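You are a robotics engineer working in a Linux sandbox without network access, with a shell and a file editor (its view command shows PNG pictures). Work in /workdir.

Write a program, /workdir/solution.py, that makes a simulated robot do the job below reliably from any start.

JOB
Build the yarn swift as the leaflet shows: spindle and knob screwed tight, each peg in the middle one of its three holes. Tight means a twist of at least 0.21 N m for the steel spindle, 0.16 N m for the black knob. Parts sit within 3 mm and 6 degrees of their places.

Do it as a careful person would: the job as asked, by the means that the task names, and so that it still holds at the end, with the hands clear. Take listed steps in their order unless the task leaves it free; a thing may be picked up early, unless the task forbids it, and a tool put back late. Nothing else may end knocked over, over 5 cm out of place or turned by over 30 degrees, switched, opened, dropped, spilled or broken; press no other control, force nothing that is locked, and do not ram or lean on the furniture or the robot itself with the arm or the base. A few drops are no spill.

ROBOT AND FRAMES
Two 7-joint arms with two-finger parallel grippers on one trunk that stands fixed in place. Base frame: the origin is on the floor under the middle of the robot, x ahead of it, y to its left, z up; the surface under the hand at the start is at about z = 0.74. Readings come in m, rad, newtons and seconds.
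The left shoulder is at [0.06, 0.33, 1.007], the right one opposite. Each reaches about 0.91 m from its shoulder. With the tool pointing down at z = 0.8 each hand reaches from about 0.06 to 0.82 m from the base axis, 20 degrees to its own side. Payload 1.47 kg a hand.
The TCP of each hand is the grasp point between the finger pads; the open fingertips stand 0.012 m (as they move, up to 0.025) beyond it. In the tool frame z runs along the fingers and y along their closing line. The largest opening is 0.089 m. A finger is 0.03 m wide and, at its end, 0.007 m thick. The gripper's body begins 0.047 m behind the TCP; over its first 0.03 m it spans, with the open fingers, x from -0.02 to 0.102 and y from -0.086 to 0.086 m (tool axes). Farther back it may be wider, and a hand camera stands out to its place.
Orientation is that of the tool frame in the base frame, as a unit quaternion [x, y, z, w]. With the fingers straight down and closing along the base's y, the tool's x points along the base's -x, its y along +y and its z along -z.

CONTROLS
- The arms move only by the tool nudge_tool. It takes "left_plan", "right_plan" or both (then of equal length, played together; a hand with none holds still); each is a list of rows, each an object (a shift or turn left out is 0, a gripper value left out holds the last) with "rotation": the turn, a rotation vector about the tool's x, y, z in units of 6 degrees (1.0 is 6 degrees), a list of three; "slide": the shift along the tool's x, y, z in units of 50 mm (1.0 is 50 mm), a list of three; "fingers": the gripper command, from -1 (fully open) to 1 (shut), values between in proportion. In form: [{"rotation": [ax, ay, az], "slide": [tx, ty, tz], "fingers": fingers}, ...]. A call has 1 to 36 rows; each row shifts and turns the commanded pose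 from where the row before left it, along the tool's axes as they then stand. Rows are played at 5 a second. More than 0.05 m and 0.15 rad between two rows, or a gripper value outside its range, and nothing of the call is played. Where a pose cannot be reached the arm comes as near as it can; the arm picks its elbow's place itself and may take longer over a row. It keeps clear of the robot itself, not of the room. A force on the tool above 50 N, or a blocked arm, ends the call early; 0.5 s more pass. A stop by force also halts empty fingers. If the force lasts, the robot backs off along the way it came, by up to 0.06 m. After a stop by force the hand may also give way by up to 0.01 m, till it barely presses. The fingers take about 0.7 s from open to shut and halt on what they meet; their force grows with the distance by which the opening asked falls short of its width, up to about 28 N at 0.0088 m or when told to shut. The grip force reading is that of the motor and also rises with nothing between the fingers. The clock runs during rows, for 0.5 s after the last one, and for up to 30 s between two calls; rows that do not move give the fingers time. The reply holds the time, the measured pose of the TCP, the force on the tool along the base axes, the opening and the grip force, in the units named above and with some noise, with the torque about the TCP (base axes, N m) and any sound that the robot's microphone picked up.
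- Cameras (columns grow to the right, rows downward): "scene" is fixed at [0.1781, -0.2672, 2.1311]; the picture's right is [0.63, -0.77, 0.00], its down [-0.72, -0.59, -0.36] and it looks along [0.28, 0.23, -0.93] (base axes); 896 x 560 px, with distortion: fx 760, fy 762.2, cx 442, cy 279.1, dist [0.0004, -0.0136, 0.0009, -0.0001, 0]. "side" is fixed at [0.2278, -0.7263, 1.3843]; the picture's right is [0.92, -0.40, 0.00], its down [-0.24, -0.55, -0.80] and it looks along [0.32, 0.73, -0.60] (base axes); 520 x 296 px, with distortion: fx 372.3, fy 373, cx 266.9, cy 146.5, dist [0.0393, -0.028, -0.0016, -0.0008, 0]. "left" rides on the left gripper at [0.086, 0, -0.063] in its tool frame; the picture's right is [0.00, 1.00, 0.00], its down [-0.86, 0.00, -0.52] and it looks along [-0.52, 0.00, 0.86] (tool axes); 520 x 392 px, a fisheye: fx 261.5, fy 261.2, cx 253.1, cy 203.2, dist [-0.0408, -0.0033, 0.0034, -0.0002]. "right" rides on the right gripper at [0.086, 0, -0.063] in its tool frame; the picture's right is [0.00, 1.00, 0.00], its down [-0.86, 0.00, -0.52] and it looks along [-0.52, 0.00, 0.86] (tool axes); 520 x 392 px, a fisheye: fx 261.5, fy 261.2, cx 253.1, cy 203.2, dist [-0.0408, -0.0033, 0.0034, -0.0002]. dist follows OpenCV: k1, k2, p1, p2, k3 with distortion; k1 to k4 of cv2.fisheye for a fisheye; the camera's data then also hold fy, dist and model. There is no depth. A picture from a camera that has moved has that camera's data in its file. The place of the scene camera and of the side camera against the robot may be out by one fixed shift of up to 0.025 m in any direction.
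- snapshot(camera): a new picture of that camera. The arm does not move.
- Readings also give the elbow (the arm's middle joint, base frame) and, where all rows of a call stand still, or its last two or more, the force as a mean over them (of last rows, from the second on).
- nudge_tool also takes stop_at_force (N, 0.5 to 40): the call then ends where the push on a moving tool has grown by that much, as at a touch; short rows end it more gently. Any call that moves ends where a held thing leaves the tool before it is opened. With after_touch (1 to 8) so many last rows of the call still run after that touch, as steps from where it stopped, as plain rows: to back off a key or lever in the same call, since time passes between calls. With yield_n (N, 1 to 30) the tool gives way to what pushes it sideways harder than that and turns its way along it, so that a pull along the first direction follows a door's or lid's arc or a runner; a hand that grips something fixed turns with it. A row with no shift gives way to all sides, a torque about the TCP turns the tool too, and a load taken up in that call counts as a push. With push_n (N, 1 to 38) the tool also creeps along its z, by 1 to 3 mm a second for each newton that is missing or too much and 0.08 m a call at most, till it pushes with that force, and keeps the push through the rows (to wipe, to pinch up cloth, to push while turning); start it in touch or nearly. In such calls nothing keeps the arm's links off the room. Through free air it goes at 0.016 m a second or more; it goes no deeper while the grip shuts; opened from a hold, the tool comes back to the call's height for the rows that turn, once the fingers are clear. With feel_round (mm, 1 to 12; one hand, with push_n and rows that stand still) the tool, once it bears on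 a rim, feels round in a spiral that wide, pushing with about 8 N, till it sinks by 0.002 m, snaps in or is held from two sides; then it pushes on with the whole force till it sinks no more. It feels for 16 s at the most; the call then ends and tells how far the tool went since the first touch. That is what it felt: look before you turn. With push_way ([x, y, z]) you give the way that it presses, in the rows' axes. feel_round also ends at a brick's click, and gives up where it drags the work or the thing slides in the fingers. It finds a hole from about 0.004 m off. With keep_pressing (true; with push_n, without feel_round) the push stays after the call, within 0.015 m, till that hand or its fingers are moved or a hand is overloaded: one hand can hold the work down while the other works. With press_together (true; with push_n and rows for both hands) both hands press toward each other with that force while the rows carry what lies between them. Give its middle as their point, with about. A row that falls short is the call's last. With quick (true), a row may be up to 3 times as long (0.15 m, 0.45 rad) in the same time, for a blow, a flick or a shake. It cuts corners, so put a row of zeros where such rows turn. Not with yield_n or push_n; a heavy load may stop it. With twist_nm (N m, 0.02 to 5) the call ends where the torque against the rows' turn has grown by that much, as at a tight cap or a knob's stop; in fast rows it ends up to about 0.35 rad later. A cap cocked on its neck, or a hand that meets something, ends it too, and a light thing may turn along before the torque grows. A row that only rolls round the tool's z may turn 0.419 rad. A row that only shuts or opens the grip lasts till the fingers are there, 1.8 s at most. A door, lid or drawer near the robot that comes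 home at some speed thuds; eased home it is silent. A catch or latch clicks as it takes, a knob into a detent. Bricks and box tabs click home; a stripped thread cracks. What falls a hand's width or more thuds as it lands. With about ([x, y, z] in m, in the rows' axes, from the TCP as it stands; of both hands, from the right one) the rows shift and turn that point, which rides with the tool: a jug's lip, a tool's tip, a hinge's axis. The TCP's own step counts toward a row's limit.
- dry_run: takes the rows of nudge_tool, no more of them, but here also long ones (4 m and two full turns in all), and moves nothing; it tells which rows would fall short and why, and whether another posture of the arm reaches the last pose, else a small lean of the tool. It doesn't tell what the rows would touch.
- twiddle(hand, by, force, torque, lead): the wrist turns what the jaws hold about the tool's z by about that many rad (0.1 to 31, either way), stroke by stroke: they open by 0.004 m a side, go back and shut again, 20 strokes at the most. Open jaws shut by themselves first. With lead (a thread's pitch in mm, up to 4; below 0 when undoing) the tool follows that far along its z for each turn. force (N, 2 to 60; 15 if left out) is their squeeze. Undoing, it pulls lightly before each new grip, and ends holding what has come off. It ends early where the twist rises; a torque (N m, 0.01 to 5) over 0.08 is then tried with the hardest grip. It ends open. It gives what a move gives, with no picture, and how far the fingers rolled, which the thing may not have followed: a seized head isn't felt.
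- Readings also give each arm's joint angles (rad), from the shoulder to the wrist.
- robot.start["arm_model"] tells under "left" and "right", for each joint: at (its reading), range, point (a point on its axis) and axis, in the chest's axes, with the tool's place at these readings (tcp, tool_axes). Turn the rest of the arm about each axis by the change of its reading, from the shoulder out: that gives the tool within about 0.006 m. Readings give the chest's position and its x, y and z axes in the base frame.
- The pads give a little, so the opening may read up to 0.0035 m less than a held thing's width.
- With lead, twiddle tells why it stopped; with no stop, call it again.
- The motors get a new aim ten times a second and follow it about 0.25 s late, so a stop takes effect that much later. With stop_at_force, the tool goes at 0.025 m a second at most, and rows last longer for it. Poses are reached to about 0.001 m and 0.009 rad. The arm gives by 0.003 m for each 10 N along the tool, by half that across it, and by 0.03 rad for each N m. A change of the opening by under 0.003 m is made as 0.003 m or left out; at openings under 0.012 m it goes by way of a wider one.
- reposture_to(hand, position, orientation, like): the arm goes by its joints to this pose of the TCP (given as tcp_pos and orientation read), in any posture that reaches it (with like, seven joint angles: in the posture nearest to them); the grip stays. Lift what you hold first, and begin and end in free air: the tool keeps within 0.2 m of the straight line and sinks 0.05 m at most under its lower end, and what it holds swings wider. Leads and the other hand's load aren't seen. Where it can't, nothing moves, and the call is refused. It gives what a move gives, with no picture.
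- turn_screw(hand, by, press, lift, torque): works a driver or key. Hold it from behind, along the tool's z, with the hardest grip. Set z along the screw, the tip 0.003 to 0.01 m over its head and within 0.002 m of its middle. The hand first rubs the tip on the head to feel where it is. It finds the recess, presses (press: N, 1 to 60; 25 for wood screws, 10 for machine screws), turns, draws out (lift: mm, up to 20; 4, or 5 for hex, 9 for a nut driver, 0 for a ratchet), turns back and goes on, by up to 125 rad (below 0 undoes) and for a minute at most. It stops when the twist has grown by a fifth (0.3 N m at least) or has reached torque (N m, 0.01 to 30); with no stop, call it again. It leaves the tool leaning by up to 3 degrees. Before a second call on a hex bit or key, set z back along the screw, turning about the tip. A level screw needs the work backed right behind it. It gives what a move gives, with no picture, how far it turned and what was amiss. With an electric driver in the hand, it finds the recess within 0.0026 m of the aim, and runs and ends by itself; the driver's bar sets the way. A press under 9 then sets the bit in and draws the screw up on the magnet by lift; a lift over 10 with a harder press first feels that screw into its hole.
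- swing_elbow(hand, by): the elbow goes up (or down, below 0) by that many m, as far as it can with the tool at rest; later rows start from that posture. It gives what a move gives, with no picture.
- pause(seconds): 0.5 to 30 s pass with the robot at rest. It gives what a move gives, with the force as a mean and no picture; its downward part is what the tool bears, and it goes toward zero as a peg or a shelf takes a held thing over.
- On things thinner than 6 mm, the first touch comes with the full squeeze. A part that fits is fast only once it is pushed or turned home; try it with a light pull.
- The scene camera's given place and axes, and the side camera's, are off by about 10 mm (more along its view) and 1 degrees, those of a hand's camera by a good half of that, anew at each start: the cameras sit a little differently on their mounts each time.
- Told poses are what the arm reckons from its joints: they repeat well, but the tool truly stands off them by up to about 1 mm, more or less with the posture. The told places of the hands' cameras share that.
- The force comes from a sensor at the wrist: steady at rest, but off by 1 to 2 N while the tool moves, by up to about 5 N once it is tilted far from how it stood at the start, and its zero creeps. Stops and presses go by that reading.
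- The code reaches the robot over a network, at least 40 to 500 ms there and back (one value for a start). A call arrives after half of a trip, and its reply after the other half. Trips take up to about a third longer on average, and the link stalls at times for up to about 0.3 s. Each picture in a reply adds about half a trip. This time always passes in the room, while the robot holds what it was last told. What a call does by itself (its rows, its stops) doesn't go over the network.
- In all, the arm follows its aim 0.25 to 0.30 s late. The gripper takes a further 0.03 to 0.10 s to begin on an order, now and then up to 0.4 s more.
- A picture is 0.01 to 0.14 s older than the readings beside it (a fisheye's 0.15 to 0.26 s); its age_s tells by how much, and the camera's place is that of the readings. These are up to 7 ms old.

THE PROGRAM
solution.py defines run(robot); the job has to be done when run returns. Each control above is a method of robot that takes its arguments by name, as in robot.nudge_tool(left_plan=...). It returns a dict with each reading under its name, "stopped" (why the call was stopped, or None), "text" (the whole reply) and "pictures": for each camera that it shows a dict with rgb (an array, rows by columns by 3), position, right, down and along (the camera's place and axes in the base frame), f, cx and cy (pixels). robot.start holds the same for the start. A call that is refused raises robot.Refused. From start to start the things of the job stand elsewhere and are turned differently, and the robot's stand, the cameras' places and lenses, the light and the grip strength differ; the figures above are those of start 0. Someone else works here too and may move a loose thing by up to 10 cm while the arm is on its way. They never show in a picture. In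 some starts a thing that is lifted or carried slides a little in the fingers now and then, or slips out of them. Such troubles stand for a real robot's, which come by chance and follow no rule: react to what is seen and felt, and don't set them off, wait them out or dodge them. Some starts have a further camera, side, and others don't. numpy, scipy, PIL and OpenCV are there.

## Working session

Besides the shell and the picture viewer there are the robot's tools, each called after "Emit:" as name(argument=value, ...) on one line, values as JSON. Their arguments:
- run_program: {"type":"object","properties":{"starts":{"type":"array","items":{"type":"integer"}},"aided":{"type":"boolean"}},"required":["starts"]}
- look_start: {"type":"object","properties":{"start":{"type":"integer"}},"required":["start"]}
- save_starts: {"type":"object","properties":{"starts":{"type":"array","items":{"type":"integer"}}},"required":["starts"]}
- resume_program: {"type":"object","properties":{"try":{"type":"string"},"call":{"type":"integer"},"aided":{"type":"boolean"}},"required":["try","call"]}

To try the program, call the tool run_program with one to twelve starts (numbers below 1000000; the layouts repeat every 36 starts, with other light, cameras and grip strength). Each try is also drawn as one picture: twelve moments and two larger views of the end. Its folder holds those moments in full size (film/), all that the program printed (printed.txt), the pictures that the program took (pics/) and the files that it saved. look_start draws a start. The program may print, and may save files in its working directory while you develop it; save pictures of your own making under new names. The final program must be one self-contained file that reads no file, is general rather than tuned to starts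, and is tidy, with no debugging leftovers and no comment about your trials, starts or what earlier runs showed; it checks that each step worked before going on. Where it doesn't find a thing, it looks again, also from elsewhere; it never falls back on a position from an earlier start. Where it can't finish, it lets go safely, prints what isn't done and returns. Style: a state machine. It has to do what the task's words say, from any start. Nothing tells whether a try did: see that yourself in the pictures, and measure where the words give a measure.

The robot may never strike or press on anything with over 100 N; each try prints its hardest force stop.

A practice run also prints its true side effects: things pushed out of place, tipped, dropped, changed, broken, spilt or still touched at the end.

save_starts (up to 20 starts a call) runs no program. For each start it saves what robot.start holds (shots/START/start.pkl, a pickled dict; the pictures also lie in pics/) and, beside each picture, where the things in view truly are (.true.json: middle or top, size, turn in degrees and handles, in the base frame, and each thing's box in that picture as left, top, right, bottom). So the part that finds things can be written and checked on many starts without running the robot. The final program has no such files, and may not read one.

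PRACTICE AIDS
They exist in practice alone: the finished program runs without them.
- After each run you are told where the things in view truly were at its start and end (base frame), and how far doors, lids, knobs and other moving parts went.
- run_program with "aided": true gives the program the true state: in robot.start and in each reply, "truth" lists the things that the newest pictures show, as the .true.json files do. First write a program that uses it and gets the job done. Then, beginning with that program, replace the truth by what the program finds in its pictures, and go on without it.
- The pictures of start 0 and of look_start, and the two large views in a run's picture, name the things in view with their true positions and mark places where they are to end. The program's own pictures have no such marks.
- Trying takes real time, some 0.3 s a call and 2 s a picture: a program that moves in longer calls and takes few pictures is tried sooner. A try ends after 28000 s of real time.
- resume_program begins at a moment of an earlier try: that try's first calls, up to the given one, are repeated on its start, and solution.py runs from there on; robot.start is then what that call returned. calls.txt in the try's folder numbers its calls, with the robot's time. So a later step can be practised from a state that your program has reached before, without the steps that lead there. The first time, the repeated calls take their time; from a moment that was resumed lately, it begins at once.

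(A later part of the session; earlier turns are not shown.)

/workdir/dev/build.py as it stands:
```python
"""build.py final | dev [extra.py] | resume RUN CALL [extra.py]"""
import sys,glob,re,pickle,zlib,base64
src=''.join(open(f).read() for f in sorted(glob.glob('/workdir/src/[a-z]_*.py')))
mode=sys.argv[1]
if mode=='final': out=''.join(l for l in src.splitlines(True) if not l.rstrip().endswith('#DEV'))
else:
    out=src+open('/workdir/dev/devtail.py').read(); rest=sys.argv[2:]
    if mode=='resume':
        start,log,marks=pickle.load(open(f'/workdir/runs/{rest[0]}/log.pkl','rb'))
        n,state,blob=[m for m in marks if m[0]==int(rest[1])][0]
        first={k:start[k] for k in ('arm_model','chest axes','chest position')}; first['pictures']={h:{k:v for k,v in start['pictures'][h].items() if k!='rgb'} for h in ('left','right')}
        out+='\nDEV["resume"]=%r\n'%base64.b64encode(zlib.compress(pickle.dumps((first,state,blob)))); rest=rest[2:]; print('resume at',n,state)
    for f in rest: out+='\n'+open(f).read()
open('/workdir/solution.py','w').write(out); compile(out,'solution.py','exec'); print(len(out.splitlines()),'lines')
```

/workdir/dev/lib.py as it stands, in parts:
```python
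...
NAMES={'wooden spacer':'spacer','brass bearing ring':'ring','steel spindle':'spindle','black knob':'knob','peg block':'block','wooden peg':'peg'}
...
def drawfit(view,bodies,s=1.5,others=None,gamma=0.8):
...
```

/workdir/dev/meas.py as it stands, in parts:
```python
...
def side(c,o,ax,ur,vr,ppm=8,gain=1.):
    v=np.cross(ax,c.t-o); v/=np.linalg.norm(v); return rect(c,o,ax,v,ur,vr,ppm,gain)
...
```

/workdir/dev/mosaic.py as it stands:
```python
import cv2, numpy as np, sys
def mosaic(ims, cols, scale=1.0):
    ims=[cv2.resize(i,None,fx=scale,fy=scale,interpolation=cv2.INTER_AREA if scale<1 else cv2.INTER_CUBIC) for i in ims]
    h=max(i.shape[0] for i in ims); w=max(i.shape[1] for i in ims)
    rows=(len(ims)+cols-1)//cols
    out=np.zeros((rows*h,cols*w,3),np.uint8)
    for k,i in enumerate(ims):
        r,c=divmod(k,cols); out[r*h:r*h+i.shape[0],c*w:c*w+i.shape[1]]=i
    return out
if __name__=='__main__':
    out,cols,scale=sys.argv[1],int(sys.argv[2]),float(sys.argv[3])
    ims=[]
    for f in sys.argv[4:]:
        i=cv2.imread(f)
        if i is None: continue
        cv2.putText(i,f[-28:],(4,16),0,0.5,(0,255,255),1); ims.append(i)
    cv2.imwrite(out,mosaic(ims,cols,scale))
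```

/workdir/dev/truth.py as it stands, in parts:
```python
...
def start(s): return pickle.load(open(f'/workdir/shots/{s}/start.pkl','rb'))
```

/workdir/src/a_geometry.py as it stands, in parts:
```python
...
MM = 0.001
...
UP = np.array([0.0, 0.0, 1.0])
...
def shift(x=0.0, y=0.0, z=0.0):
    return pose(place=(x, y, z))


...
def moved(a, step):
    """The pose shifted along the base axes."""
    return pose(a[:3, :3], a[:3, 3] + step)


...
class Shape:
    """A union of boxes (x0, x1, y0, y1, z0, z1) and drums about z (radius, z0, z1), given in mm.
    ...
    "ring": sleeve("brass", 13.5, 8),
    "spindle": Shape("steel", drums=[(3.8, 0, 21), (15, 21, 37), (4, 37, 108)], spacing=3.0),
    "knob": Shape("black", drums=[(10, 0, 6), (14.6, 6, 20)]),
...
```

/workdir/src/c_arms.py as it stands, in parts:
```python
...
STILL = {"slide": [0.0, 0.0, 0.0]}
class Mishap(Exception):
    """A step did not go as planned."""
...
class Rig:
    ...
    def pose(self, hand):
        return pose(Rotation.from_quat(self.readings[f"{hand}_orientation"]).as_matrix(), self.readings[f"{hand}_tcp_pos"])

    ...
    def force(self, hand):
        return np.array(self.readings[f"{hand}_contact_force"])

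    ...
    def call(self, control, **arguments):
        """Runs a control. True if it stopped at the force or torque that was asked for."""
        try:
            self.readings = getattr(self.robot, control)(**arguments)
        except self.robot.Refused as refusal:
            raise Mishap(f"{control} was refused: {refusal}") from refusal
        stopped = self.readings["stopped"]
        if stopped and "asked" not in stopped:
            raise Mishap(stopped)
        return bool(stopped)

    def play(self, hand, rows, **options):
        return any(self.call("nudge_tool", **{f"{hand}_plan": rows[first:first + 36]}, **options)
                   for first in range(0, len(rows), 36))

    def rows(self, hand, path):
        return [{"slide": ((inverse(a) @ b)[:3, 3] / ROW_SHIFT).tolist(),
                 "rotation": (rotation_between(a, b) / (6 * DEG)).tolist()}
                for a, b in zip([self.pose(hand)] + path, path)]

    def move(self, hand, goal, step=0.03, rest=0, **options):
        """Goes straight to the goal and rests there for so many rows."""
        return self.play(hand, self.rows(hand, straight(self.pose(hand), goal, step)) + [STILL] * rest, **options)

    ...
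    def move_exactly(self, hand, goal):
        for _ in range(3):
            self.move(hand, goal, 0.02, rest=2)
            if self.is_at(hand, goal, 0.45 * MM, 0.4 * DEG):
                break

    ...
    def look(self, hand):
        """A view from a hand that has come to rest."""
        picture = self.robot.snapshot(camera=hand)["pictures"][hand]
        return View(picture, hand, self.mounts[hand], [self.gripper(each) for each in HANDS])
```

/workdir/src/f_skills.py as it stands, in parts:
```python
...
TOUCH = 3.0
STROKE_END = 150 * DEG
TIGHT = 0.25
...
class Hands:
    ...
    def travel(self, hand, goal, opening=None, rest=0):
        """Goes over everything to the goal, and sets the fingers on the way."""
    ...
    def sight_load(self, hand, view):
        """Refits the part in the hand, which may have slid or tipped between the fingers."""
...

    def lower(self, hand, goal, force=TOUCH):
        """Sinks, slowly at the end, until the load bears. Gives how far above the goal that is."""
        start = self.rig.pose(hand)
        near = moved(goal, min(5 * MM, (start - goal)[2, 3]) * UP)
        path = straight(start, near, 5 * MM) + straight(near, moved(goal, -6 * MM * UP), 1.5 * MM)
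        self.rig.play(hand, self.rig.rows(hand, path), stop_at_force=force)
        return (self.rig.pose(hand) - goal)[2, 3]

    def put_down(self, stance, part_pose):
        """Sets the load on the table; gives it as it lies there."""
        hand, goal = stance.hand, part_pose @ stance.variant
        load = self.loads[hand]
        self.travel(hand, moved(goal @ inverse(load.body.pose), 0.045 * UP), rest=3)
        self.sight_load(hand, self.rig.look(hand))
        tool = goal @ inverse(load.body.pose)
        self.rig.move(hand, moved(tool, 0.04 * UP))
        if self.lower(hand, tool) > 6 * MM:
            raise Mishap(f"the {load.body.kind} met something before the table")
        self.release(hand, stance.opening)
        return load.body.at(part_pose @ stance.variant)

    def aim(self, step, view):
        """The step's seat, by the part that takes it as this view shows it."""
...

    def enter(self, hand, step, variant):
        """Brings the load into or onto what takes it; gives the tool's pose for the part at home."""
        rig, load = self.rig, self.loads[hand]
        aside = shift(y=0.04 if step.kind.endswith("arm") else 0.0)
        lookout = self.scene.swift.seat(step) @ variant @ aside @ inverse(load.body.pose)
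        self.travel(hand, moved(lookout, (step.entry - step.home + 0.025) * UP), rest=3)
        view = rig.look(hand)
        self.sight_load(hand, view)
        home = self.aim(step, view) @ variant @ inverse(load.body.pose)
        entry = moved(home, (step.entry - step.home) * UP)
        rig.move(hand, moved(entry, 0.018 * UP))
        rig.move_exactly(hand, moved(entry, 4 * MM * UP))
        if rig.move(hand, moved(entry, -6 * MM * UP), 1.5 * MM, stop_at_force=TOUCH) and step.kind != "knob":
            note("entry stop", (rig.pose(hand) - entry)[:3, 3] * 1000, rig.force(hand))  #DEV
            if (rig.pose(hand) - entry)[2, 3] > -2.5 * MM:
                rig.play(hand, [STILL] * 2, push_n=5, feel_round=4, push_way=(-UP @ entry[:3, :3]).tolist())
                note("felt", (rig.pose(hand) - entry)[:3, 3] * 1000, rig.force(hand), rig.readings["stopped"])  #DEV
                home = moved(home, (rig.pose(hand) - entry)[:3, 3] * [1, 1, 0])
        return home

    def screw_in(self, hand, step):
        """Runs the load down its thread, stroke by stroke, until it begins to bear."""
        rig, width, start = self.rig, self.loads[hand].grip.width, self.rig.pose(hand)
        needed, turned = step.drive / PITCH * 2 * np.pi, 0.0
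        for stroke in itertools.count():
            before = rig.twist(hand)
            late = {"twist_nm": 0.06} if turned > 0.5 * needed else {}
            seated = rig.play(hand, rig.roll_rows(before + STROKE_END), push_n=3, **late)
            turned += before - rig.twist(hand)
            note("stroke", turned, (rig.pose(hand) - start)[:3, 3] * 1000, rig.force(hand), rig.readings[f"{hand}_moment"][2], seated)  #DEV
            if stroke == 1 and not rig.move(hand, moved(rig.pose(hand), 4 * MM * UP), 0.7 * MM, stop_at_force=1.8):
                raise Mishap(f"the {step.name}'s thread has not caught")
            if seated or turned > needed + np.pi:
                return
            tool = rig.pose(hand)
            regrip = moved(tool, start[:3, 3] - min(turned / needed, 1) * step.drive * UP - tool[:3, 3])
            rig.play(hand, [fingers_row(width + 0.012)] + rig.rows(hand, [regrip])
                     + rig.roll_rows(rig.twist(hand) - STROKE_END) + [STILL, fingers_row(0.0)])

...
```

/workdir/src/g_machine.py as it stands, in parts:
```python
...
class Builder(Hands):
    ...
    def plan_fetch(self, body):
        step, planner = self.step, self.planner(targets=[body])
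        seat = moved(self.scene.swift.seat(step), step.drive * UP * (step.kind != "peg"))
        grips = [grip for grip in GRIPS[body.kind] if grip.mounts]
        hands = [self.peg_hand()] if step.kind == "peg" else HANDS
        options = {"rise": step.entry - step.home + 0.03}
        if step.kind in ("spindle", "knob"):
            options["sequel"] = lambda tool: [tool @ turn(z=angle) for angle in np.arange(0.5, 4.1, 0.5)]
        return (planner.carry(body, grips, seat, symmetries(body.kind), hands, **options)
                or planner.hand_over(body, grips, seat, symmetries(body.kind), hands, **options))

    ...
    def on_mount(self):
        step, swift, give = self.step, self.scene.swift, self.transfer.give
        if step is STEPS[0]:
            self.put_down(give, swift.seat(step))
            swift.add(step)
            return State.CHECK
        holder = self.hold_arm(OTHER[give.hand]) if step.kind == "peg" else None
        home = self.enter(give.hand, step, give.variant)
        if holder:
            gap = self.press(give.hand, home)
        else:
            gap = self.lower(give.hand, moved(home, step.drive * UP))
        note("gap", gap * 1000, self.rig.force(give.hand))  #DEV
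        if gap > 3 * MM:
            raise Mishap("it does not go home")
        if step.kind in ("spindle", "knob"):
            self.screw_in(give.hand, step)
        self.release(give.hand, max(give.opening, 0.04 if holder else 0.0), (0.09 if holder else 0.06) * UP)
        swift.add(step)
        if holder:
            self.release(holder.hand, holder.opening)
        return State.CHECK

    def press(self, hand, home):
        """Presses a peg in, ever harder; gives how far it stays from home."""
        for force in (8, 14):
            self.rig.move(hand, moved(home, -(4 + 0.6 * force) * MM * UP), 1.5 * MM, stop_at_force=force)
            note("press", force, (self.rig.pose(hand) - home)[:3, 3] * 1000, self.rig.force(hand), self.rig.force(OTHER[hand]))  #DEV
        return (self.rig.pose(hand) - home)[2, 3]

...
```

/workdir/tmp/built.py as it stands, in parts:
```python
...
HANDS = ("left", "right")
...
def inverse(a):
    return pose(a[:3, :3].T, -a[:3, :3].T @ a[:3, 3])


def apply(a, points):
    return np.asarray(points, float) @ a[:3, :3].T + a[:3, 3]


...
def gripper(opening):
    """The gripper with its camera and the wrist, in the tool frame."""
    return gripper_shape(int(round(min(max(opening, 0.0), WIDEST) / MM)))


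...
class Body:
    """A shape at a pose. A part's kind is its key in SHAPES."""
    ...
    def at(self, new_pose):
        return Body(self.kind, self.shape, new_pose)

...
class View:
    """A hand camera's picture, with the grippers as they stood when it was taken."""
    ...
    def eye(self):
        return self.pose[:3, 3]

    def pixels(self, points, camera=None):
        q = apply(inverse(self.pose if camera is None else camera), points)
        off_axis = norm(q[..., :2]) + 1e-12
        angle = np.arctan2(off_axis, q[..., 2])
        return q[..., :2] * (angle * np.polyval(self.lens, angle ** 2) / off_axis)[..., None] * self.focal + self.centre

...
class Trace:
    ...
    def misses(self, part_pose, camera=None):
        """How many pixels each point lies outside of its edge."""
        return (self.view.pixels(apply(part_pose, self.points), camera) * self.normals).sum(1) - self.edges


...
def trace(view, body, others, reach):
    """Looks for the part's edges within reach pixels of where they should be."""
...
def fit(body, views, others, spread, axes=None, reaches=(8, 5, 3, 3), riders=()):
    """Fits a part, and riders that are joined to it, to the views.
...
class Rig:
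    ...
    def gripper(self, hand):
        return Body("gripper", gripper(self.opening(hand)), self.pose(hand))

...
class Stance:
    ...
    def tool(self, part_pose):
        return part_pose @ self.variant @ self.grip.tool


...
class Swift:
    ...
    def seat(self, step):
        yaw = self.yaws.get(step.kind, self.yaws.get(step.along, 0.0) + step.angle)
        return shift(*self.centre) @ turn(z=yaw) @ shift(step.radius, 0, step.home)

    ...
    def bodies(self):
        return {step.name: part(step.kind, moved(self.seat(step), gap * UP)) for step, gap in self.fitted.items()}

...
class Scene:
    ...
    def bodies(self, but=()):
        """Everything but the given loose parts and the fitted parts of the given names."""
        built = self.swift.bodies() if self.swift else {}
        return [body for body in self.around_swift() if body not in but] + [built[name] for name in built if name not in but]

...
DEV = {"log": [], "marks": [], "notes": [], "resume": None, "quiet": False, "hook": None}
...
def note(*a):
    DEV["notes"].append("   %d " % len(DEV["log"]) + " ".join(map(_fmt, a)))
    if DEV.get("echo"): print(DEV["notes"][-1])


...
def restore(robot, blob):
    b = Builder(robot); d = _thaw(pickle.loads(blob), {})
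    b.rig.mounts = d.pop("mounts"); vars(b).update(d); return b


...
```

View /workdir/runs/015_start0/film.png

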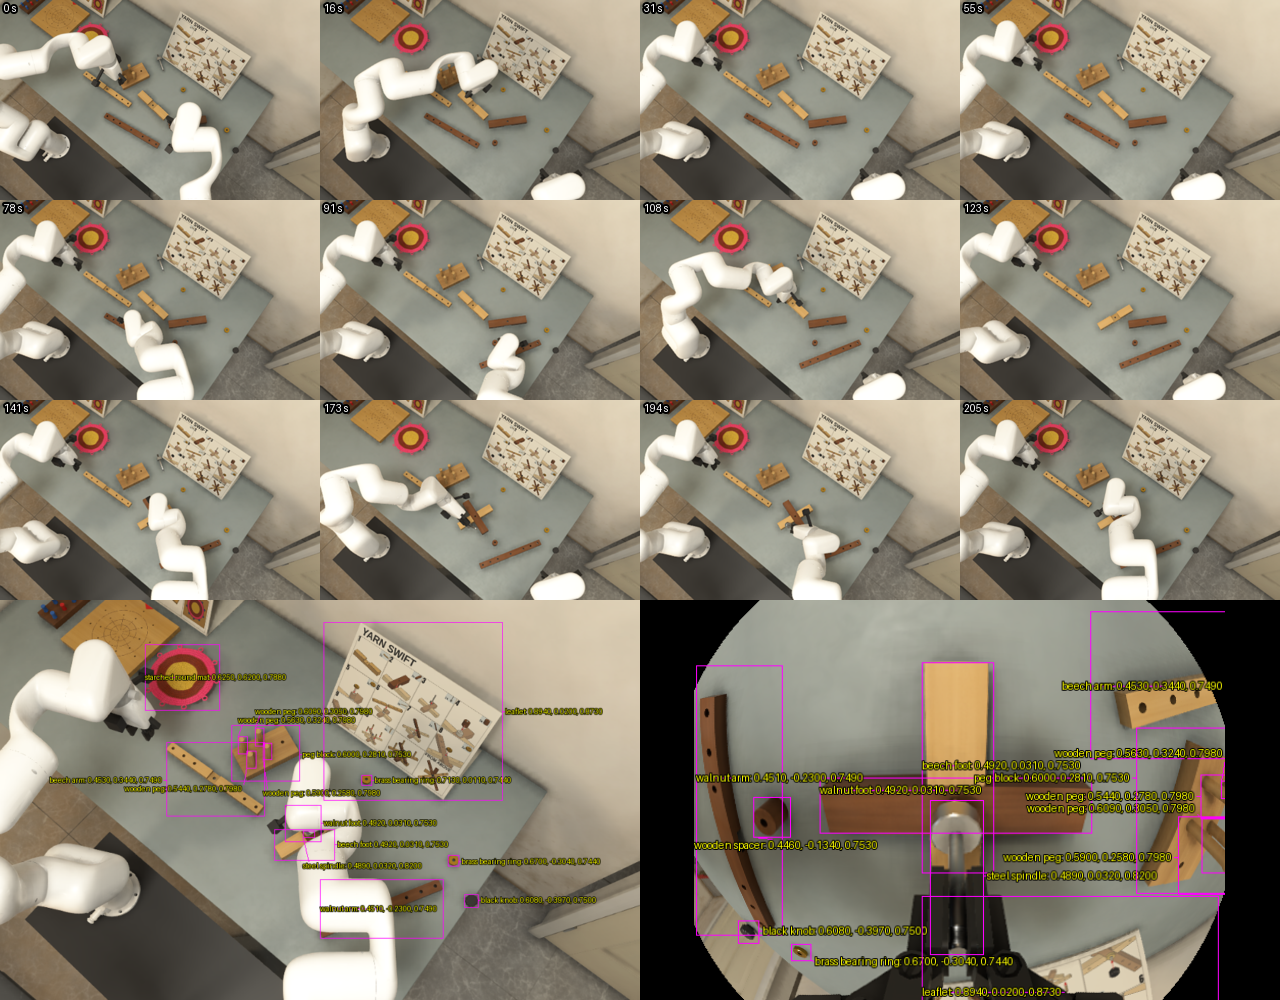

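```bash
cd /workdir && cat > dev/runlib.py <<'EOF'
from lib import *
import built
class Run:
    def __init__(s,name):
        s.start,s.log,s.marks=pickle.load(open(f'/workdir/runs/{name}/log.pkl','rb'))
    def builder(s,n):
        """state at the last mark at or before call n"""
        m=[m for m in s.marks if m[0]<=n][-1]
        class F: start=s.start; Refused=KeyError
        if 'rgb' not in F.start['pictures']['left']: pass
        b=restore(F,m[2]); b.rig.readings=s.readings(m[0]); return b
    def readings(s,n):
        for name,k,r in s.log[:n][::-1]:
            if name!='snapshot' and isinstance(r,dict): return r
        return s.start
    def view(s,n,mounts=None):
        """n: 1-based call number of a snapshot"""
        name,k,r=s.log[n-1]; assert name=='snapshot',name; h=k['camera']; rd=s.readings(n)
        mounts=mounts or s.builder(max(n,s.marks[min(1,len(s.marks)-1)][0])).rig.mounts
        return View(r['pictures'][h],h,mounts[h],[Body('gripper',gripper(rd[x+'_gripper_width']),tool(rd,x)) for x in HANDS])
    def truth(s,n,name):
        return [t for t in s.log[n-1][2].get('truth',[]) if NAMES.get(t['name'],t['name'])==name]
    def show(s,a,b):
        for i in range(a,min(b,len(s.log))+1):
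            name,k,r=s.log[i-1]
            if name=='snapshot': print(i,'snap',k['camera']); continue
            if not isinstance(r,dict): print(i,name,r); continue
            h=k.get('hand') or ('left' if 'left_plan' in k else 'right')
            print(i,name[:5],h[0],len(k.get(h+'_plan',[])),{a:b for a,b in k.items() if a not in('hand','left_plan','right_plan','position','like','orientation','about')},'t%.1f'%r['time_s'],(np.array(r[h+'_tcp_pos'])*1000).round(1),'F',r[h+'_contact_force'],'M',r[h+'_moment'],'w%.1f'%(r[h+'_gripper_width']*1000),r['stopped'] or '')
EOF
cat > tmp/a.py <<'EOF'
import sys; sys.path.insert(0,'/workdir/dev')
from runlib import *
R=Run('015_start0'); R.show(70,92)
b=R.builder(86); load=b.loads['right']; print(load.body.pose)
print(R.truth(88,'spindle')); v=R.view(88)
t=R.truth(88,'spindle')[0]; print('true middle in tool',apply(inverse(v.tool),t['centre'])*1000,'believed',load.body.middle*1000)
held=load.body.at(v.tool@load.body.pose)
m=fit(held,[v],b.scene.bodies(),(1.0,0.3,0.5,0.4,1.2,0.4),v.tool[:3,:3],(5,4,3,3))
print(apply(inverse(v.tool),m.body.middle)*1000,m.share)
ims=[drawfit(v,[x],3)[450:1050,500:1100] for x in (held,m.body)]
cv2.imwrite('tmp/a.png',np.hstack(ims))
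for n in (78,79): print(R.truth(n,'spindle'))
EOF
python3 tmp/a.py
```

```text
70 nudge r 16 {} t157.8 [ 379.  -440.1 1032.1] F [0.2, -0.1, 0.8] M [-0.01, 0.04, 0.0] w60.3 
71 nudge l 20 {} t163.2 [761.1 238.9 839.4] F [0.1, 0.5, 0.0] M [-0.07, 0.0, -0.03] w46.5 
72 snap left
73 nudge l 15 {'stop_at_force': 4} t167.1 [761.6 239.4 785.3] F [0.1, 0.8, 0.2] M [-0.11, 0.02, -0.06] w46.5 
74 nudge l 1 {} t168.4 [761.6 239.4 785.5] F [0.0, 0.6, 0.3] M [-0.07, -0.01, -0.03] w15.9 
75 nudge l 4 {} t169.8 [761.3 238.5 814.6] F [0.2, 0.7, -1.2] M [-0.06, 0.04, -0.05] w15.9 
76 nudge l 13 {} t173.3 [420.2  41.4 852.6] F [0.4, 1.0, -1.4] M [-0.08, 0.03, -0.04] w15.9 
77 nudge r 16 {} t178.0 [420.8 -78.4 922.7] F [1.1, -0.7, 1.1] M [-0.08, 0.13, 0.1] w31.5 
78 snap left
79 snap right
80 nudge r 17 {'stop_at_force': 4} t182.6 [421.1 -33.4 880. ] F [1.2, -0.9, 1.1] M [-0.05, 0.14, 0.12] w31.5 
81 nudge r 3 {} t183.8 [421.2 -31.5 878.9] F [1.3, -0.8, 1.1] M [-0.07, 0.16, 0.12] w31.5 
82 nudge r 3 {} t185.1 [421.2 -31.5 879. ] F [1.2, -0.7, 1.1] M [-0.07, 0.15, 0.13] w31.5 
83 nudge r 3 {} t186.4 [420.7 -32.6 879.7] F [1.2, -0.8, 0.9] M [-0.06, 0.15, 0.12] w31.5 
84 nudge r 1 {} t187.7 [421.  -32.6 879.6] F [1.2, -0.5, 1.0] M [-0.14, 0.11, 0.08] w8.1 
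85 nudge l 9 {} t190.6 [420.   87.5 897.8] F [-0.2, 0.7, 0.0] M [-0.07, -0.03, 0.02] w32.4 
86 nudge l 12 {} t193.9 [ 381.1  440.7 1030.8] F [0.1, 0.5, 0.0] M [-0.07, 0.01, 0.0] w32.4 
87 nudge r 22 {} t199.0 [491.7  31.5 891.8] F [0.3, 0.1, -0.7] M [0.0, 0.06, 0.0] w8.1 
88 snap right
89 nudge r 1 {} t200.6 [490.   31.5 892.5] F [0.5, 0.2, -0.5] M [-0.04, 0.07, 0.0] w8.1 
90 nudge r 3 {} t201.8 [489.9  31.8 878.9] F [0.3, 0.3, -0.5] M [-0.05, 0.04, 0.01] w8.1 
91 nudge r 7 {'stop_at_force': 3.0} t203.9 [490.3  31.8 869.3] F [0.4, 0.1, -0.5] M [-0.03, 0.06, 0.0] w8.1 
92 nudge r 9 {'stop_at_force': 3.0} t205.3 [490.4  31.8 866.1] F [0.4, 0.1, 0.6] M [0.0, 0.04, 0.01] w8.1 stopped in row 4 (right hand): the force on the tool changed by as much as was asked; the commanded pose now lies on the row's line, as far along as the tool got
[[-1.   0.  -0.   0. ]
 [ 0.   1.   0.   0. ]
 [ 0.   0.  -1.   0.1]
 [ 0.   0.   0.   1. ]]
[{'name': 'steel spindle', 'centre': [0.493, 0.031, 0.846], 'size': [0.03, 0.03, 0.108], 'yaw': 166.0, 'tilt': 0, 'foot_top_z': [0.792, 0.9]}]
true middle in tool [-1.392 -0.041 45.8  ] believed [ 0.19   0.    46.439]
[-0.271  0.031 46.94 ] 0.612879412269361
[{'name': 'steel spindle', 'centre': [0.42, -0.001, 0.846], 'size': [0.03, 0.03, 0.108], 'yaw': 42.0, 'tilt': 44, 'foot_top_z': [0.793, 0.899]}]
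[{'name': 'steel spindle', 'centre': [0.42, -0.001, 0.846], 'size': [0.03, 0.03, 0.108], 'yaw': 42.0, 'tilt': 44, 'foot_top_z': [0.793, 0.899]}]
```

View /workdir/tmp/a.png

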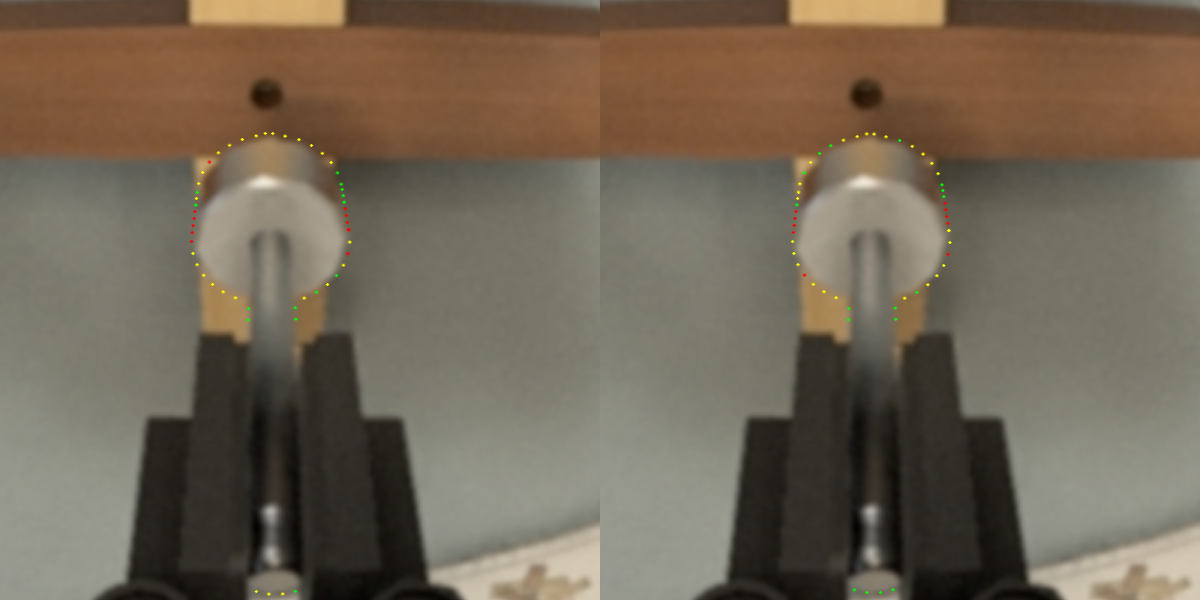

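```bash
cd /workdir && cat > tmp/a.py <<'EOF'
import sys; sys.path.insert(0,'/workdir/dev')
from runlib import *
R=Run('015_start0')
b=R.builder(86); load=b.loads['right']
v=R.view(88)
def rms(body,vs,others):
    ts=[trace(v,body,others,3) for v in vs]; d=np.concatenate([t.misses(body.pose)[t.found] for t in ts if t]); return np.median(d),np.median(np.abs(d)),len(d)
for r in (14,14.25,14.5,14.75,15):
  for z0,z1 in ((21,37),(22,36),(21,36),(22,37)):
    sh=Shape("steel", drums=[(3.8, 0, z0), (r, z0, z1), (4, z1, 108)], spacing=3.0)
    held=Body('spindle',sh,v.tool@load.body.pose)
    m=fit(held,[v],b.scene.bodies(),(1.0,0.3,0.5,0.4,1.2,0.4),v.tool[:3,:3],(5,4,3,3))
    vs=[R.view(78),R.view(79)]; g=Body('spindle',sh,vs[1].tool@np.eye(4))
    g=g.at(tool(R.readings(84),'right')@load.body.pose); m2=fit(g,vs,b.scene.bodies(),(2,1,2,1,4,1),vs[0].tool[:3,:3])
    print(r,z0,z1,apply(inverse(v.tool),m.body.middle)*1000,'%.2f'%m.share,np.round(rms(m.body,[v],[]),2),'|',m2.body.middle*1000,'%.2f'%m2.share,np.round(rms(m2.body,vs,[]),2))
ims=[]
for x in vs:
    im=drawfit(x,[m2.body],4); c=(x.pixels(m2.body.middle)*4).astype(int); ims.append(im[c[1]-250:c[1]+250,c[0]-300:c[0]+300])
cv2.imwrite('tmp/a.png',np.hstack(ims))
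EOF
python3 tmp/a.py
```

```text
14 21 37 [ 0.61   0.074 46.42 ] 0.92 [ 0.05  0.32 53.  ] | [420.899  -0.205 846.384] 0.72 [  0.53   0.77 145.  ]
14 22 36 [ 0.363 -0.013 46.453] 0.85 [-0.23  0.47 53.  ] | [421.459  -0.277 847.345] 0.57 [  0.37   0.75 143.  ]
14 21 36 [ 0.382  0.001 46.417] 0.92 [-0.18  0.5  56.  ] | [421.34   -0.328 847.297] 0.76 [  0.41   0.67 146.  ]
14 22 37 [ 0.484  0.085 46.426] 0.91 [ 0.14  0.4  54.  ] | [421.095   0.088 846.179] 0.56 [  0.61   0.84 147.  ]
14.25 21 37 [ 0.407  0.09  46.53 ] 0.89 [ 0.35  0.45 55.  ] | [420.693  -0.465 846.274] 0.73 [  0.56   0.71 148.  ]
14.25 22 36 [ 0.351  0.024 46.521] 0.90 [-0.03  0.39 54.  ] | [421.374  -0.295 847.268] 0.58 [  0.51   0.7  143.  ]
14.25 21 36 [ 0.318  0.022 46.533] 0.88 [ 0.01  0.31 57.  ] | [421.239  -0.396 847.185] 0.71 [  0.41   0.65 145.  ]
14.25 22 37 [ 0.641  0.069 46.47 ] 0.87 [ 0.35  0.44 54.  ] | [420.931  -0.028 846.159] 0.57 [  0.59   0.73 148.  ]
14.5 21 37 [ 0.145  0.09  46.67 ] 0.84 [ 0.64  0.68 53.  ] | [420.672  -0.498 846.254] 0.71 [  0.62   0.74 147.  ]
14.5 22 36 [ 0.244  0.13  46.496] 0.85 [ 0.23  0.45 52.  ] | [420.894  -0.481 846.676] 0.70 [  0.36   0.74 151.  ]
14.5 21 36 [ 0.036  0.091 46.675] 0.85 [ 0.25  0.39 53.  ] | [420.969  -0.544 846.892] 0.76 [  0.42   0.67 147.  ]
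14.5 22 37 [ 0.396  0.083 46.551] 0.82 [ 0.66  0.71 53.  ] | [420.611  -0.062 845.702] 0.60 [  0.6    0.67 150.  ]
14.75 21 37 [-0.025  0.072 46.786] 0.74 [ 0.88  0.88 51.  ] | [420.671  -0.483 846.245] 0.68 [  0.63   0.73 145.  ]
14.75 22 36 [ 0.253  0.142 46.594] 0.78 [ 0.37  0.41 54.  ] | [420.666  -0.524 846.251] 0.66 [  0.5    0.75 150.  ]
14.75 21 36 [-0.095  0.163 46.743] 0.77 [ 0.45  0.45 53.  ] | [420.766  -0.657 846.562] 0.73 [  0.56   0.71 152.  ]
14.75 22 37 [ 0.43   0.097 46.564] 0.72 [ 0.81  0.81 52.  ] | [420.639  -0.263 845.927] 0.59 [  0.61   0.73 150.  ]
15 21 37 [-0.271  0.031 46.94 ] 0.61 [ 1.16  1.19 51.  ] | [420.595  -0.514 846.214] 0.67 [  0.73   0.8  144.  ]
15 22 36 [ 0.198  0.151 46.613] 0.67 [ 0.55  0.56 53.  ] | [420.591  -0.6   846.227] 0.61 [  0.64   0.78 147.  ]
15 21 36 [-0.366  0.098 46.883] 0.66 [ 0.84  0.84 51.  ] | [420.545  -0.685 846.26 ] 0.70 [  0.64   0.77 147.  ]
15 22 37 [ 0.252  0.032 46.686] 0.61 [ 1.04  1.04 53.  ] | [420.534  -0.417 845.984] 0.61 [  0.7    0.84 150.  ]
```

View /workdir/tmp/a.png

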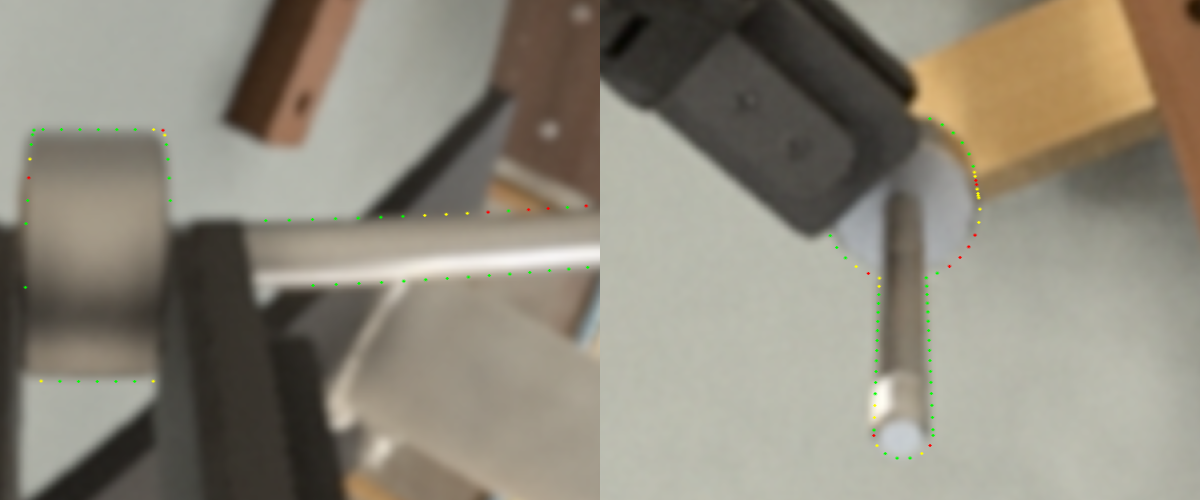

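```bash
cd /workdir && head -12 runs/015_start0/calls.txt | cut -c1-200; tail -8 runs/015_start0/calls.txt | cut -c1-200
```

```text
1 3.8 s reposture_to
2 7.4 s reposture_to
3 8.3 s nudge_tool
4 10.6 s reposture_to
5 11.7 s pause
6 11.9 s snapshot
7 16.0 s reposture_to
8 17.1 s pause
9 17.3 s snapshot
10 22.3 s reposture_to
11 23.4 s pause
12 23.5 s snapshot
85 190.6 s nudge_tool
86 193.9 s nudge_tool
87 199.0 s nudge_tool
88 199.1 s snapshot
89 200.6 s nudge_tool
90 201.8 s nudge_tool
91 203.9 s nudge_tool
92 205.3 s nudge_tool
```

```bash
cd /workdir && python3 - <<'EOF'
import re
p='src/f_skills.py'; s=open(p).read()
a=s.index('    def lower(self'); b=s.index('    def put_down')
s=s[:a]+'''    def lower(self, hand, goal, rim=0.0, force=TOUCH):
        """Sinks until the load bears, slowly past a rim so high over the goal. Gives how high it stops."""
        heights = [(self.rig.pose(hand) - goal)[2, 3]]
        while heights[-1] > -6 * MM:
            near = min(abs(heights[-1] - rim), abs(heights[-1])) < 8 * MM
            heights.append(heights[-1] - (1.5 if near else 5) * MM)
        self.rig.play(hand, self.rig.rows(hand, [moved(goal, height * UP) for height in heights]), stop_at_force=force)
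        return (self.rig.pose(hand) - goal)[2, 3]

'''+s[b:]
a=s.index('    def enter(self'); b=s.index('    def screw_in')
s=s[:a]+'''    def line_up(self, hand, step, variant):
        """Brings the load just over what takes it; gives the tool's pose for the part at home."""
        rig, load = self.rig, self.loads[hand]
        aside = shift(y=0.04 if step.kind.endswith("arm") else 0.0)
        lookout = self.scene.swift.seat(step) @ variant @ aside @ inverse(load.body.pose)
        self.travel(hand, moved(lookout, (step.entry - step.home + 0.025) * UP), rest=3)
        view = rig.look(hand)
        self.sight_load(hand, view)
        home = self.aim(step, view) @ variant @ inverse(load.body.pose)
        entry = moved(home, (step.entry - step.home) * UP)
        rig.move(hand, moved(entry, 0.018 * UP))
        rig.move_exactly(hand, moved(entry, 5 * MM * UP))
        return home

    def let_in(self, hand, goal, rim, force=TOUCH):
        """Lowers the load to the goal; where it meets a rim, it feels round for the way in."""
        rig = self.rig
        for _ in range(3):
            gap = self.lower(hand, goal, rim, force)
            note("gap", gap * 1000, rig.force(hand))  #DEV
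            if gap < 3.5 * MM:
                return
            rig.play(hand, [STILL] * 2, push_n=5, feel_round=5, push_way=(-UP @ goal[:3, :3]).tolist())
            note("felt", (rig.pose(hand) - goal)[:3, 3] * 1000, rig.force(hand), rig.readings["stopped"], rig.readings["text"][:300])  #DEV
            goal = moved(goal, (rig.pose(hand) - goal)[:3, 3] * [1, 1, 0])
            rig.move(hand, moved(rig.pose(hand), 3 * MM * UP))
        raise Mishap("it does not go home")

'''+s[b:]
open(p,'w').write(s)
p='src/c_arms.py'; s=open(p).read()
s=s.replace('''        if stopped and "asked" not in stopped:''','''        if stopped and "asked" not in stopped and "feel_round" not in arguments:''')
open(p,'w').write(s)
p='src/g_machine.py'; s=open(p).read()
a=s.index('        home = self.enter('); b=s.index('        if step.kind in ("spindle", "knob"):\n            self.screw_in')
s=s[:a]+'''        home = self.line_up(give.hand, step, give.variant)
        if holder:
            self.press(give.hand, home)
        else:
            self.let_in(give.hand, moved(home, step.drive * UP), step.entry - step.home - step.drive)
'''+s[b:]
open(p,'w').write(s)
EOF
python3 dev/build.py resume 015_start0 86
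```

```text
resume at 86 MOUNT
2081 lines
```

Emit:
resume_program(try="015_start0", call=86, aided=true)

```text
start 0: the program ran to its end; ended at 264 s after 14 calls; force stops 0; side effects: sw spindle is still touched; picture: runs/016_start0/film.png
truly, at the start (base frame, m): beech foot middle [0.536, 0.083, 0.753], turned 84.0 degrees; walnut foot middle [0.576, -0.118, 0.753], turned -43.0 degrees; beech arm middle [0.453, 0.344, 0.749], turned 92.0 degrees; walnut arm middle [0.359, 0.085, 0.749], turned -82.0 degrees; wooden spacer middle [0.446, -0.134, 0.753], turned 60.0 degrees; brass bearing ring middle [0.67, -0.304, 0.744], turned -159.0 degrees; brass bearing ring middle [0.713, 0.011, 0.744], turned -55.0 degrees; wooden peg middle [0.563, 0.324, 0.798], turned 67.0 degrees; wooden peg middle [0.544, 0.278, 0.798], turned 67.0 degrees; wooden peg middle [0.609, 0.305, 0.798], turned 67.0 degrees; wooden peg middle [0.59, 0.258, 0.798], turned 67.0 degrees; steel spindle middle [0.765, 0.212, 0.751], turned -73.0 degrees; black knob middle [0.608, -0.397, 0.75], turned 164.0 degrees; peg block middle [0.6, 0.281, 0.753], turned -113.0 degrees
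truly, at the end (base frame, m): beech foot middle [0.475, 0.031, 0.753], turned 160.0 degrees; walnut foot middle [0.475, 0.03, 0.753], turned 70.0 degrees; beech arm middle [0.453, 0.344, 0.749], turned 92.0 degrees; walnut arm middle [0.451, -0.23, 0.749], turned 150.0 degrees; wooden spacer middle [0.446, -0.134, 0.753], turned 60.0 degrees; brass bearing ring middle [0.67, -0.304, 0.744], turned -159.0 degrees; brass bearing ring middle [0.713, 0.011, 0.744], turned -55.0 degrees; wooden peg middle [0.563, 0.324, 0.798], turned 67.0 degrees; wooden peg middle [0.544, 0.278, 0.798], turned 67.0 degrees; wooden peg middle [0.609, 0.305, 0.798], turned 67.0 degrees; wooden peg middle [0.59, 0.258, 0.798], turned 67.0 degrees; steel spindle middle [0.473, 0.031, 0.82], turned 176.0 degrees; black knob middle [0.608, -0.397, 0.75], turned 164.0 degrees; peg block middle [0.6, 0.281, 0.753], turned -113.0 degrees; starched round mat middle [0.625, 0.62, 0.788], turned -79.0 degrees; drying stand middle [0.625, 0.62, 0.763], turned 90.0 degrees
spindle: it does not go home
Not done
calls 14 real 138
```

```bash
cd /workdir && cat runs/016_start0/notes.txt; python3 - <<'EOF'
import sys; sys.path.insert(0,'/workdir/dev')
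from runlib import *
R=Run('016_start0'); R.show(1,14)
print(R.log[6][2]['text'][:1500])
EOF
```

```text
1 t=195 MOUNT spindle
   3 slid? 0.63 37 0.93 50
   3 load [-7.6 0.26 8.0] [0.07 -3.6 0.00] 0.93 50
   3 swift [-0.24 -0.31 -0.00] 0.86 [160.4 -109.4]
   3 aim walnut foot [-0.01 0.24 -0.00] 0.86 110
   6 gap 5.50 [0.70 0.30 0.50]
   7 felt [-5.9 1.9 4.8] [0.0 -1.6 5.2] None time_s: 223.4
left_tcp_pos: [0.3812, 0.4403, 1.0308]
left_orientation: [0.986, 0.165, -0.003, 0.0]
left_contact_force: [-0.4, 0.5, -0.2]
left_mean force: [-0.17, 0.45, -0.11]
left_moment: [-0.08, -0.07, 0.0]
left_gripper_width: 0.0324
left_grip_force: 0.1
left_joint angles: [-0.445, -0.473, 0.094, 2
   9 gap 4.70 [0.60 0.40 0.50]
   10 felt [-3.3 -2.2 4.2] [1.5 -1.5 5.7] None time_s: 243.1
left_tcp_pos: [0.3813, 0.4403, 1.0308]
left_orientation: [0.986, 0.165, -0.003, 0.0]
left_contact_force: [-0.3, 0.5, 0.0]
left_mean force: [-0.26, 0.4, -0.16]
left_moment: [-0.08, -0.06, 0.0]
left_gripper_width: 0.0324
left_grip_force: 0.2
left_joint angles: [-0.445, -0.473, 0.093, 2.3
   12 gap 4.20 [0.80 0.40 0.30]
   13 felt [-4.4 -2.7 3.4] [2.0 -1.1 5.3] None time_s: 262.6
left_tcp_pos: [0.3813, 0.4403, 1.0308]
left_orientation: [0.986, 0.165, -0.003, 0.0]
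left_contact_force: [0.0, 0.5, 0.1]
left_mean force: [-0.19, 0.51, 0.06]
left_moment: [-0.07, 0.0, 0.0]
left_gripper_width: 0.0324
left_grip_force: 0.1
left_joint angles: [-0.445, -0.473, 0.093, 2.302,
14 t=264 RECOVER spindle
14 t=264 GIVE_UP spindle
1 pause r 0 {'seconds': 0.5} t195.0 [420.8 -32.4 879.4] F [1.0, -0.7, 1.2] M [-0.14, 0.12, 0.1] w8.1 
2 nudge r 22 {} t200.1 [491.7  31.5 891.6] F [0.2, 0.2, -0.5] M [-0.03, 0.05, -0.01] w8.1 
3 snap right
4 nudge r 1 {} t201.7 [490.5  31.7 892.9] F [0.5, 0.2, -0.4] M [-0.04, 0.06, 0.0] w8.1 
5 nudge r 3 {} t202.9 [490.6  31.6 879.7] F [0.4, 0.1, -0.5] M [-0.01, 0.05, 0.0] w8.1 
6 nudge r 18 {'stop_at_force': 3.0} t206.1 [490.6  31.9 866.2] F [0.7, 0.3, 0.5] M [0.02, 0.02, 0.0] w8.1 stopped in row 13 (right hand): the force on the tool changed by as much as was asked; the commanded pose now lies on the row's line, as far along as the tool got
7 nudge r 2 {'push_n': 5, 'feel_round': 5, 'push_way': [-0.06272649728435453, 0.0012951253420751382, 0.9980299139749179]} t223.4 [484.6  33.6 865.5] F [0.0, -1.6, 5.2] M [-0.27, 0.13, 0.02] w7.5 
8 nudge r 1 {} t224.3 [484.2  34.6 866.3] F [0.6, 0.3, -0.7] M [-0.04, 0.08, 0.01] w7.5 
9 nudge r 9 {'stop_at_force': 3.0} t225.8 [485.4  34.6 865.4] F [0.6, 0.4, 0.5] M [-0.06, 0.07, 0.01] w7.5 stopped in row 5 (right hand): the force on the tool changed by as much as was asked; the commanded pose now lies on the row's line, as far along as the tool got
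10 nudge r 2 {'push_n': 5, 'feel_round': 5, 'push_way': [-0.06272649728435453, 0.0012951253420751382, 0.9980299139749179]} t243.1 [481.3  31.4 864.9] F [1.5, -1.5, 5.7] M [-0.26, 0.06, 0.0] w7.5 
11 nudge r 1 {} t244.0 [479.6  32.5 864.9] F [0.6, -0.1, -0.3] M [-0.03, 0.07, 0.0] w7.5 
12 nudge r 8 {'stop_at_force': 3.0} t245.3 [481.   31.2 864.9] F [0.8, 0.4, 0.3] M [-0.03, 0.04, -0.01] w7.5 stopped in row 4 (right hand): the force on the tool changed by as much as was asked; the commanded pose now lies on the row's line, as far along as the tool got
13 nudge r 2 {'push_n': 5, 'feel_round': 5, 'push_way': [-0.06272649728435453, 0.0012951253420751382, 0.9980299139749179]} t262.6 [476.9  28.7 864.1] F [2.0, -1.1, 5.3] M [-0.17, 0.02, 0.0] w7.5 
14 nudge r 1 {} t263.5 [475.2  30.1 864.3] F [0.5, 0.4, 0.4] M [-0.03, 0.16, 0.01] w7.5 
time_s: 223.4
left_tcp_pos: [0.3812, 0.4403, 1.0308]
left_orientation: [0.986, 0.165, -0.003, 0.0]
left_contact_force: [-0.4, 0.5, -0.2]
left_mean force: [-0.17, 0.45, -0.11]
left_moment: [-0.08, -0.07, 0.0]
left_gripper_width: 0.0324
left_grip_force: 0.1
left_joint angles: [-0.445, -0.473, 0.094, 2.302, 0.044, 1.316, -0.042]
left_elbow: [-0.0161, 0.2879, 1.292]
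right_tcp_pos: [0.4846, 0.0336, 0.8655]
right_orientation: [0.171, 0.985, 0.001, -0.031]
right_contact_force: [0.0, -1.6, 5.2]
right_mean force: [0.64, 0.01, 4.46]
right_moment: [-0.27, 0.13, 0.02]
right_gripper_width: 0.0075
right_grip_force: 27.7
right_joint angles: [0.429, 0.445, 0.3, 1.765, -0.094, 0.99, -2.039]
right_elbow: [0.209, -0.2438, 1.2499]
right joints allow a turn about the tool's z of: [5.76, -1.571]
the right tool went since the first touch: [-0.0061, 0.0014, -0.0006]
chest position: [0.0, -0.0001, 1.0069]
chest axes: [[1.0, 0.0, 0.0001], [0.0, 1.0, 0.0001], [-0.0001, -0.0001, 1.0]]
```

```bash
cd /workdir && python3 - <<'EOF'
p='src/f_skills.py'; s=open(p).read()
a=s.index('    def let_in(self'); b=s.index('    def screw_in')
s=s[:a]+'''    def let_in(self, hand, goal, rim, force=TOUCH):
        """Lowers the load to the goal; where it meets a rim, it tries again a little to the side."""
        rig = self.rig
        for aside in PECKS:
            gap = self.lower(hand, moved(goal, goal[:3, :2] @ aside * [1, 1, 0]), rim, force)
            note("gap", gap * 1000, rig.force(hand))  #DEV
            if gap < 3.5 * MM:
                return
            rim = gap
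            rig.move(hand, moved(rig.pose(hand), 4 * MM * UP))
        raise Mishap("it does not go home")

'''+s[b:]
s=s.replace('''STROKE_END =''','''PECKS = np.array([(0, 0), (1, 0), (-1, 0), (0, 1), (0, -1), (2, 0), (-2, 0), (1, 1), (-1, -1), (1, -1), (-1, 1)]) * 1.2 * MM
STROKE_END =''',1)
open(p,'w').write(s)
p='src/c_arms.py'; s=open(p).read()
s=s.replace(''' and "feel_round" not in arguments:''',''':''')
open(p,'w').write(s)
p='src/a_geometry.py'; s=open(p).read()
s=s.replace('drums=[(3.8, 0, 21), (15, 21, 37), (4, 37, 108)]','drums=[(3.8, 0, 21), (14.3, 21, 36.3), (4, 36.3, 108)]')
open(p,'w').write(s)
EOF
python3 dev/build.py resume 015_start0 86
```

```text
resume at 86 MOUNT
2080 lines
```

Emit:
resume_program(try="015_start0", call=86, aided=true)

```text
start 0: the program ran to its end; ended at 249 s after 20 calls; force stops 0; side effects: none; picture: runs/017_start0/film.png
truly, at the start (base frame, m): beech foot middle [0.536, 0.083, 0.753], turned 84.0 degrees; walnut foot middle [0.576, -0.118, 0.753], turned -43.0 degrees; beech arm middle [0.453, 0.344, 0.749], turned 92.0 degrees; walnut arm middle [0.359, 0.085, 0.749], turned -82.0 degrees; wooden spacer middle [0.446, -0.134, 0.753], turned 60.0 degrees; brass bearing ring middle [0.67, -0.304, 0.744], turned -159.0 degrees; brass bearing ring middle [0.713, 0.011, 0.744], turned -55.0 degrees; wooden peg middle [0.563, 0.324, 0.798], turned 67.0 degrees; wooden peg middle [0.544, 0.278, 0.798], turned 67.0 degrees; wooden peg middle [0.609, 0.305, 0.798], turned 67.0 degrees; wooden peg middle [0.59, 0.258, 0.798], turned 67.0 degrees; steel spindle middle [0.765, 0.212, 0.751], turned -73.0 degrees; black knob middle [0.608, -0.397, 0.75], turned 164.0 degrees; peg block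 middle [0.6, 0.281, 0.753], turned -113.0 degrees
truly, at the end (base frame, m): beech foot middle [0.49, 0.03, 0.753], turned 135.0 degrees; walnut foot middle [0.491, 0.031, 0.753], turned 44.0 degrees; beech arm middle [0.453, 0.344, 0.749], turned 92.0 degrees; walnut arm middle [0.451, -0.23, 0.749], turned 150.0 degrees; wooden spacer middle [0.446, -0.134, 0.753], turned 60.0 degrees; brass bearing ring middle [0.67, -0.304, 0.744], turned -159.0 degrees; brass bearing ring middle [0.713, 0.011, 0.744], turned -55.0 degrees; wooden peg middle [0.563, 0.324, 0.798], turned 67.0 degrees; wooden peg middle [0.544, 0.278, 0.798], turned 67.0 degrees; wooden peg middle [0.609, 0.305, 0.798], turned 67.0 degrees; wooden peg middle [0.59, 0.258, 0.798], turned 67.0 degrees; steel spindle middle [0.49, 0.03, 0.802], turned 122.0 degrees; black knob middle [0.608, -0.397, 0.75], turned 164.0 degrees; peg block middle [0.6, 0.281, 0.753], turned -113.0 degrees; starched round mat middle [0.625, 0.62, 0.788], turned -79.0 degrees; leaflet middle [0.894, 0.02, 0.873], turned -91.0 degrees
spindle: the swift is not where it was
Not done
calls 20 real 82
```

```bash
cd /workdir && cat runs/017_start0/notes.txt
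```

```text
1 t=195 MOUNT spindle
   3 load [-0.86 0.03 0.12] [-0.01 -0.87 -0.00] 0.90 52
   3 swift [-0.59 -0.41 -0.00] 0.83 [160.4 -109.3]
   3 aim walnut foot [-0.03 0.29 -0.00] 0.85 109
   8 gap -0.26 [0.30 0.10 0.70]
   9 stroke 4.39 [0.10 0.10 -0.90] [-1.2 0.30 2.9] -0.02 False
   11 stroke 9.04 [-0.50 -0.40 -3.7] [0.10 0.60 2.8] -0.01 False
   14 stroke 13.69 [1.2 0.0 -3.1] [1.7 0.40 4.0] 0.03 False
   16 stroke 18.32 [-1.1 0.60 -5.4] [0.30 0.10 0.70] -0.02 False
   18 stroke 18.67 [0.10 -0.90 -4.2] [0.50 -0.10 1.5] -0.03 True
19 t=249 CHECK spindle
   20 swift [-7.4 5.5 -0.00] None [158.4 -121.8]
20 t=249 RECOVER spindle
20 t=249 GIVE_UP spindle
```

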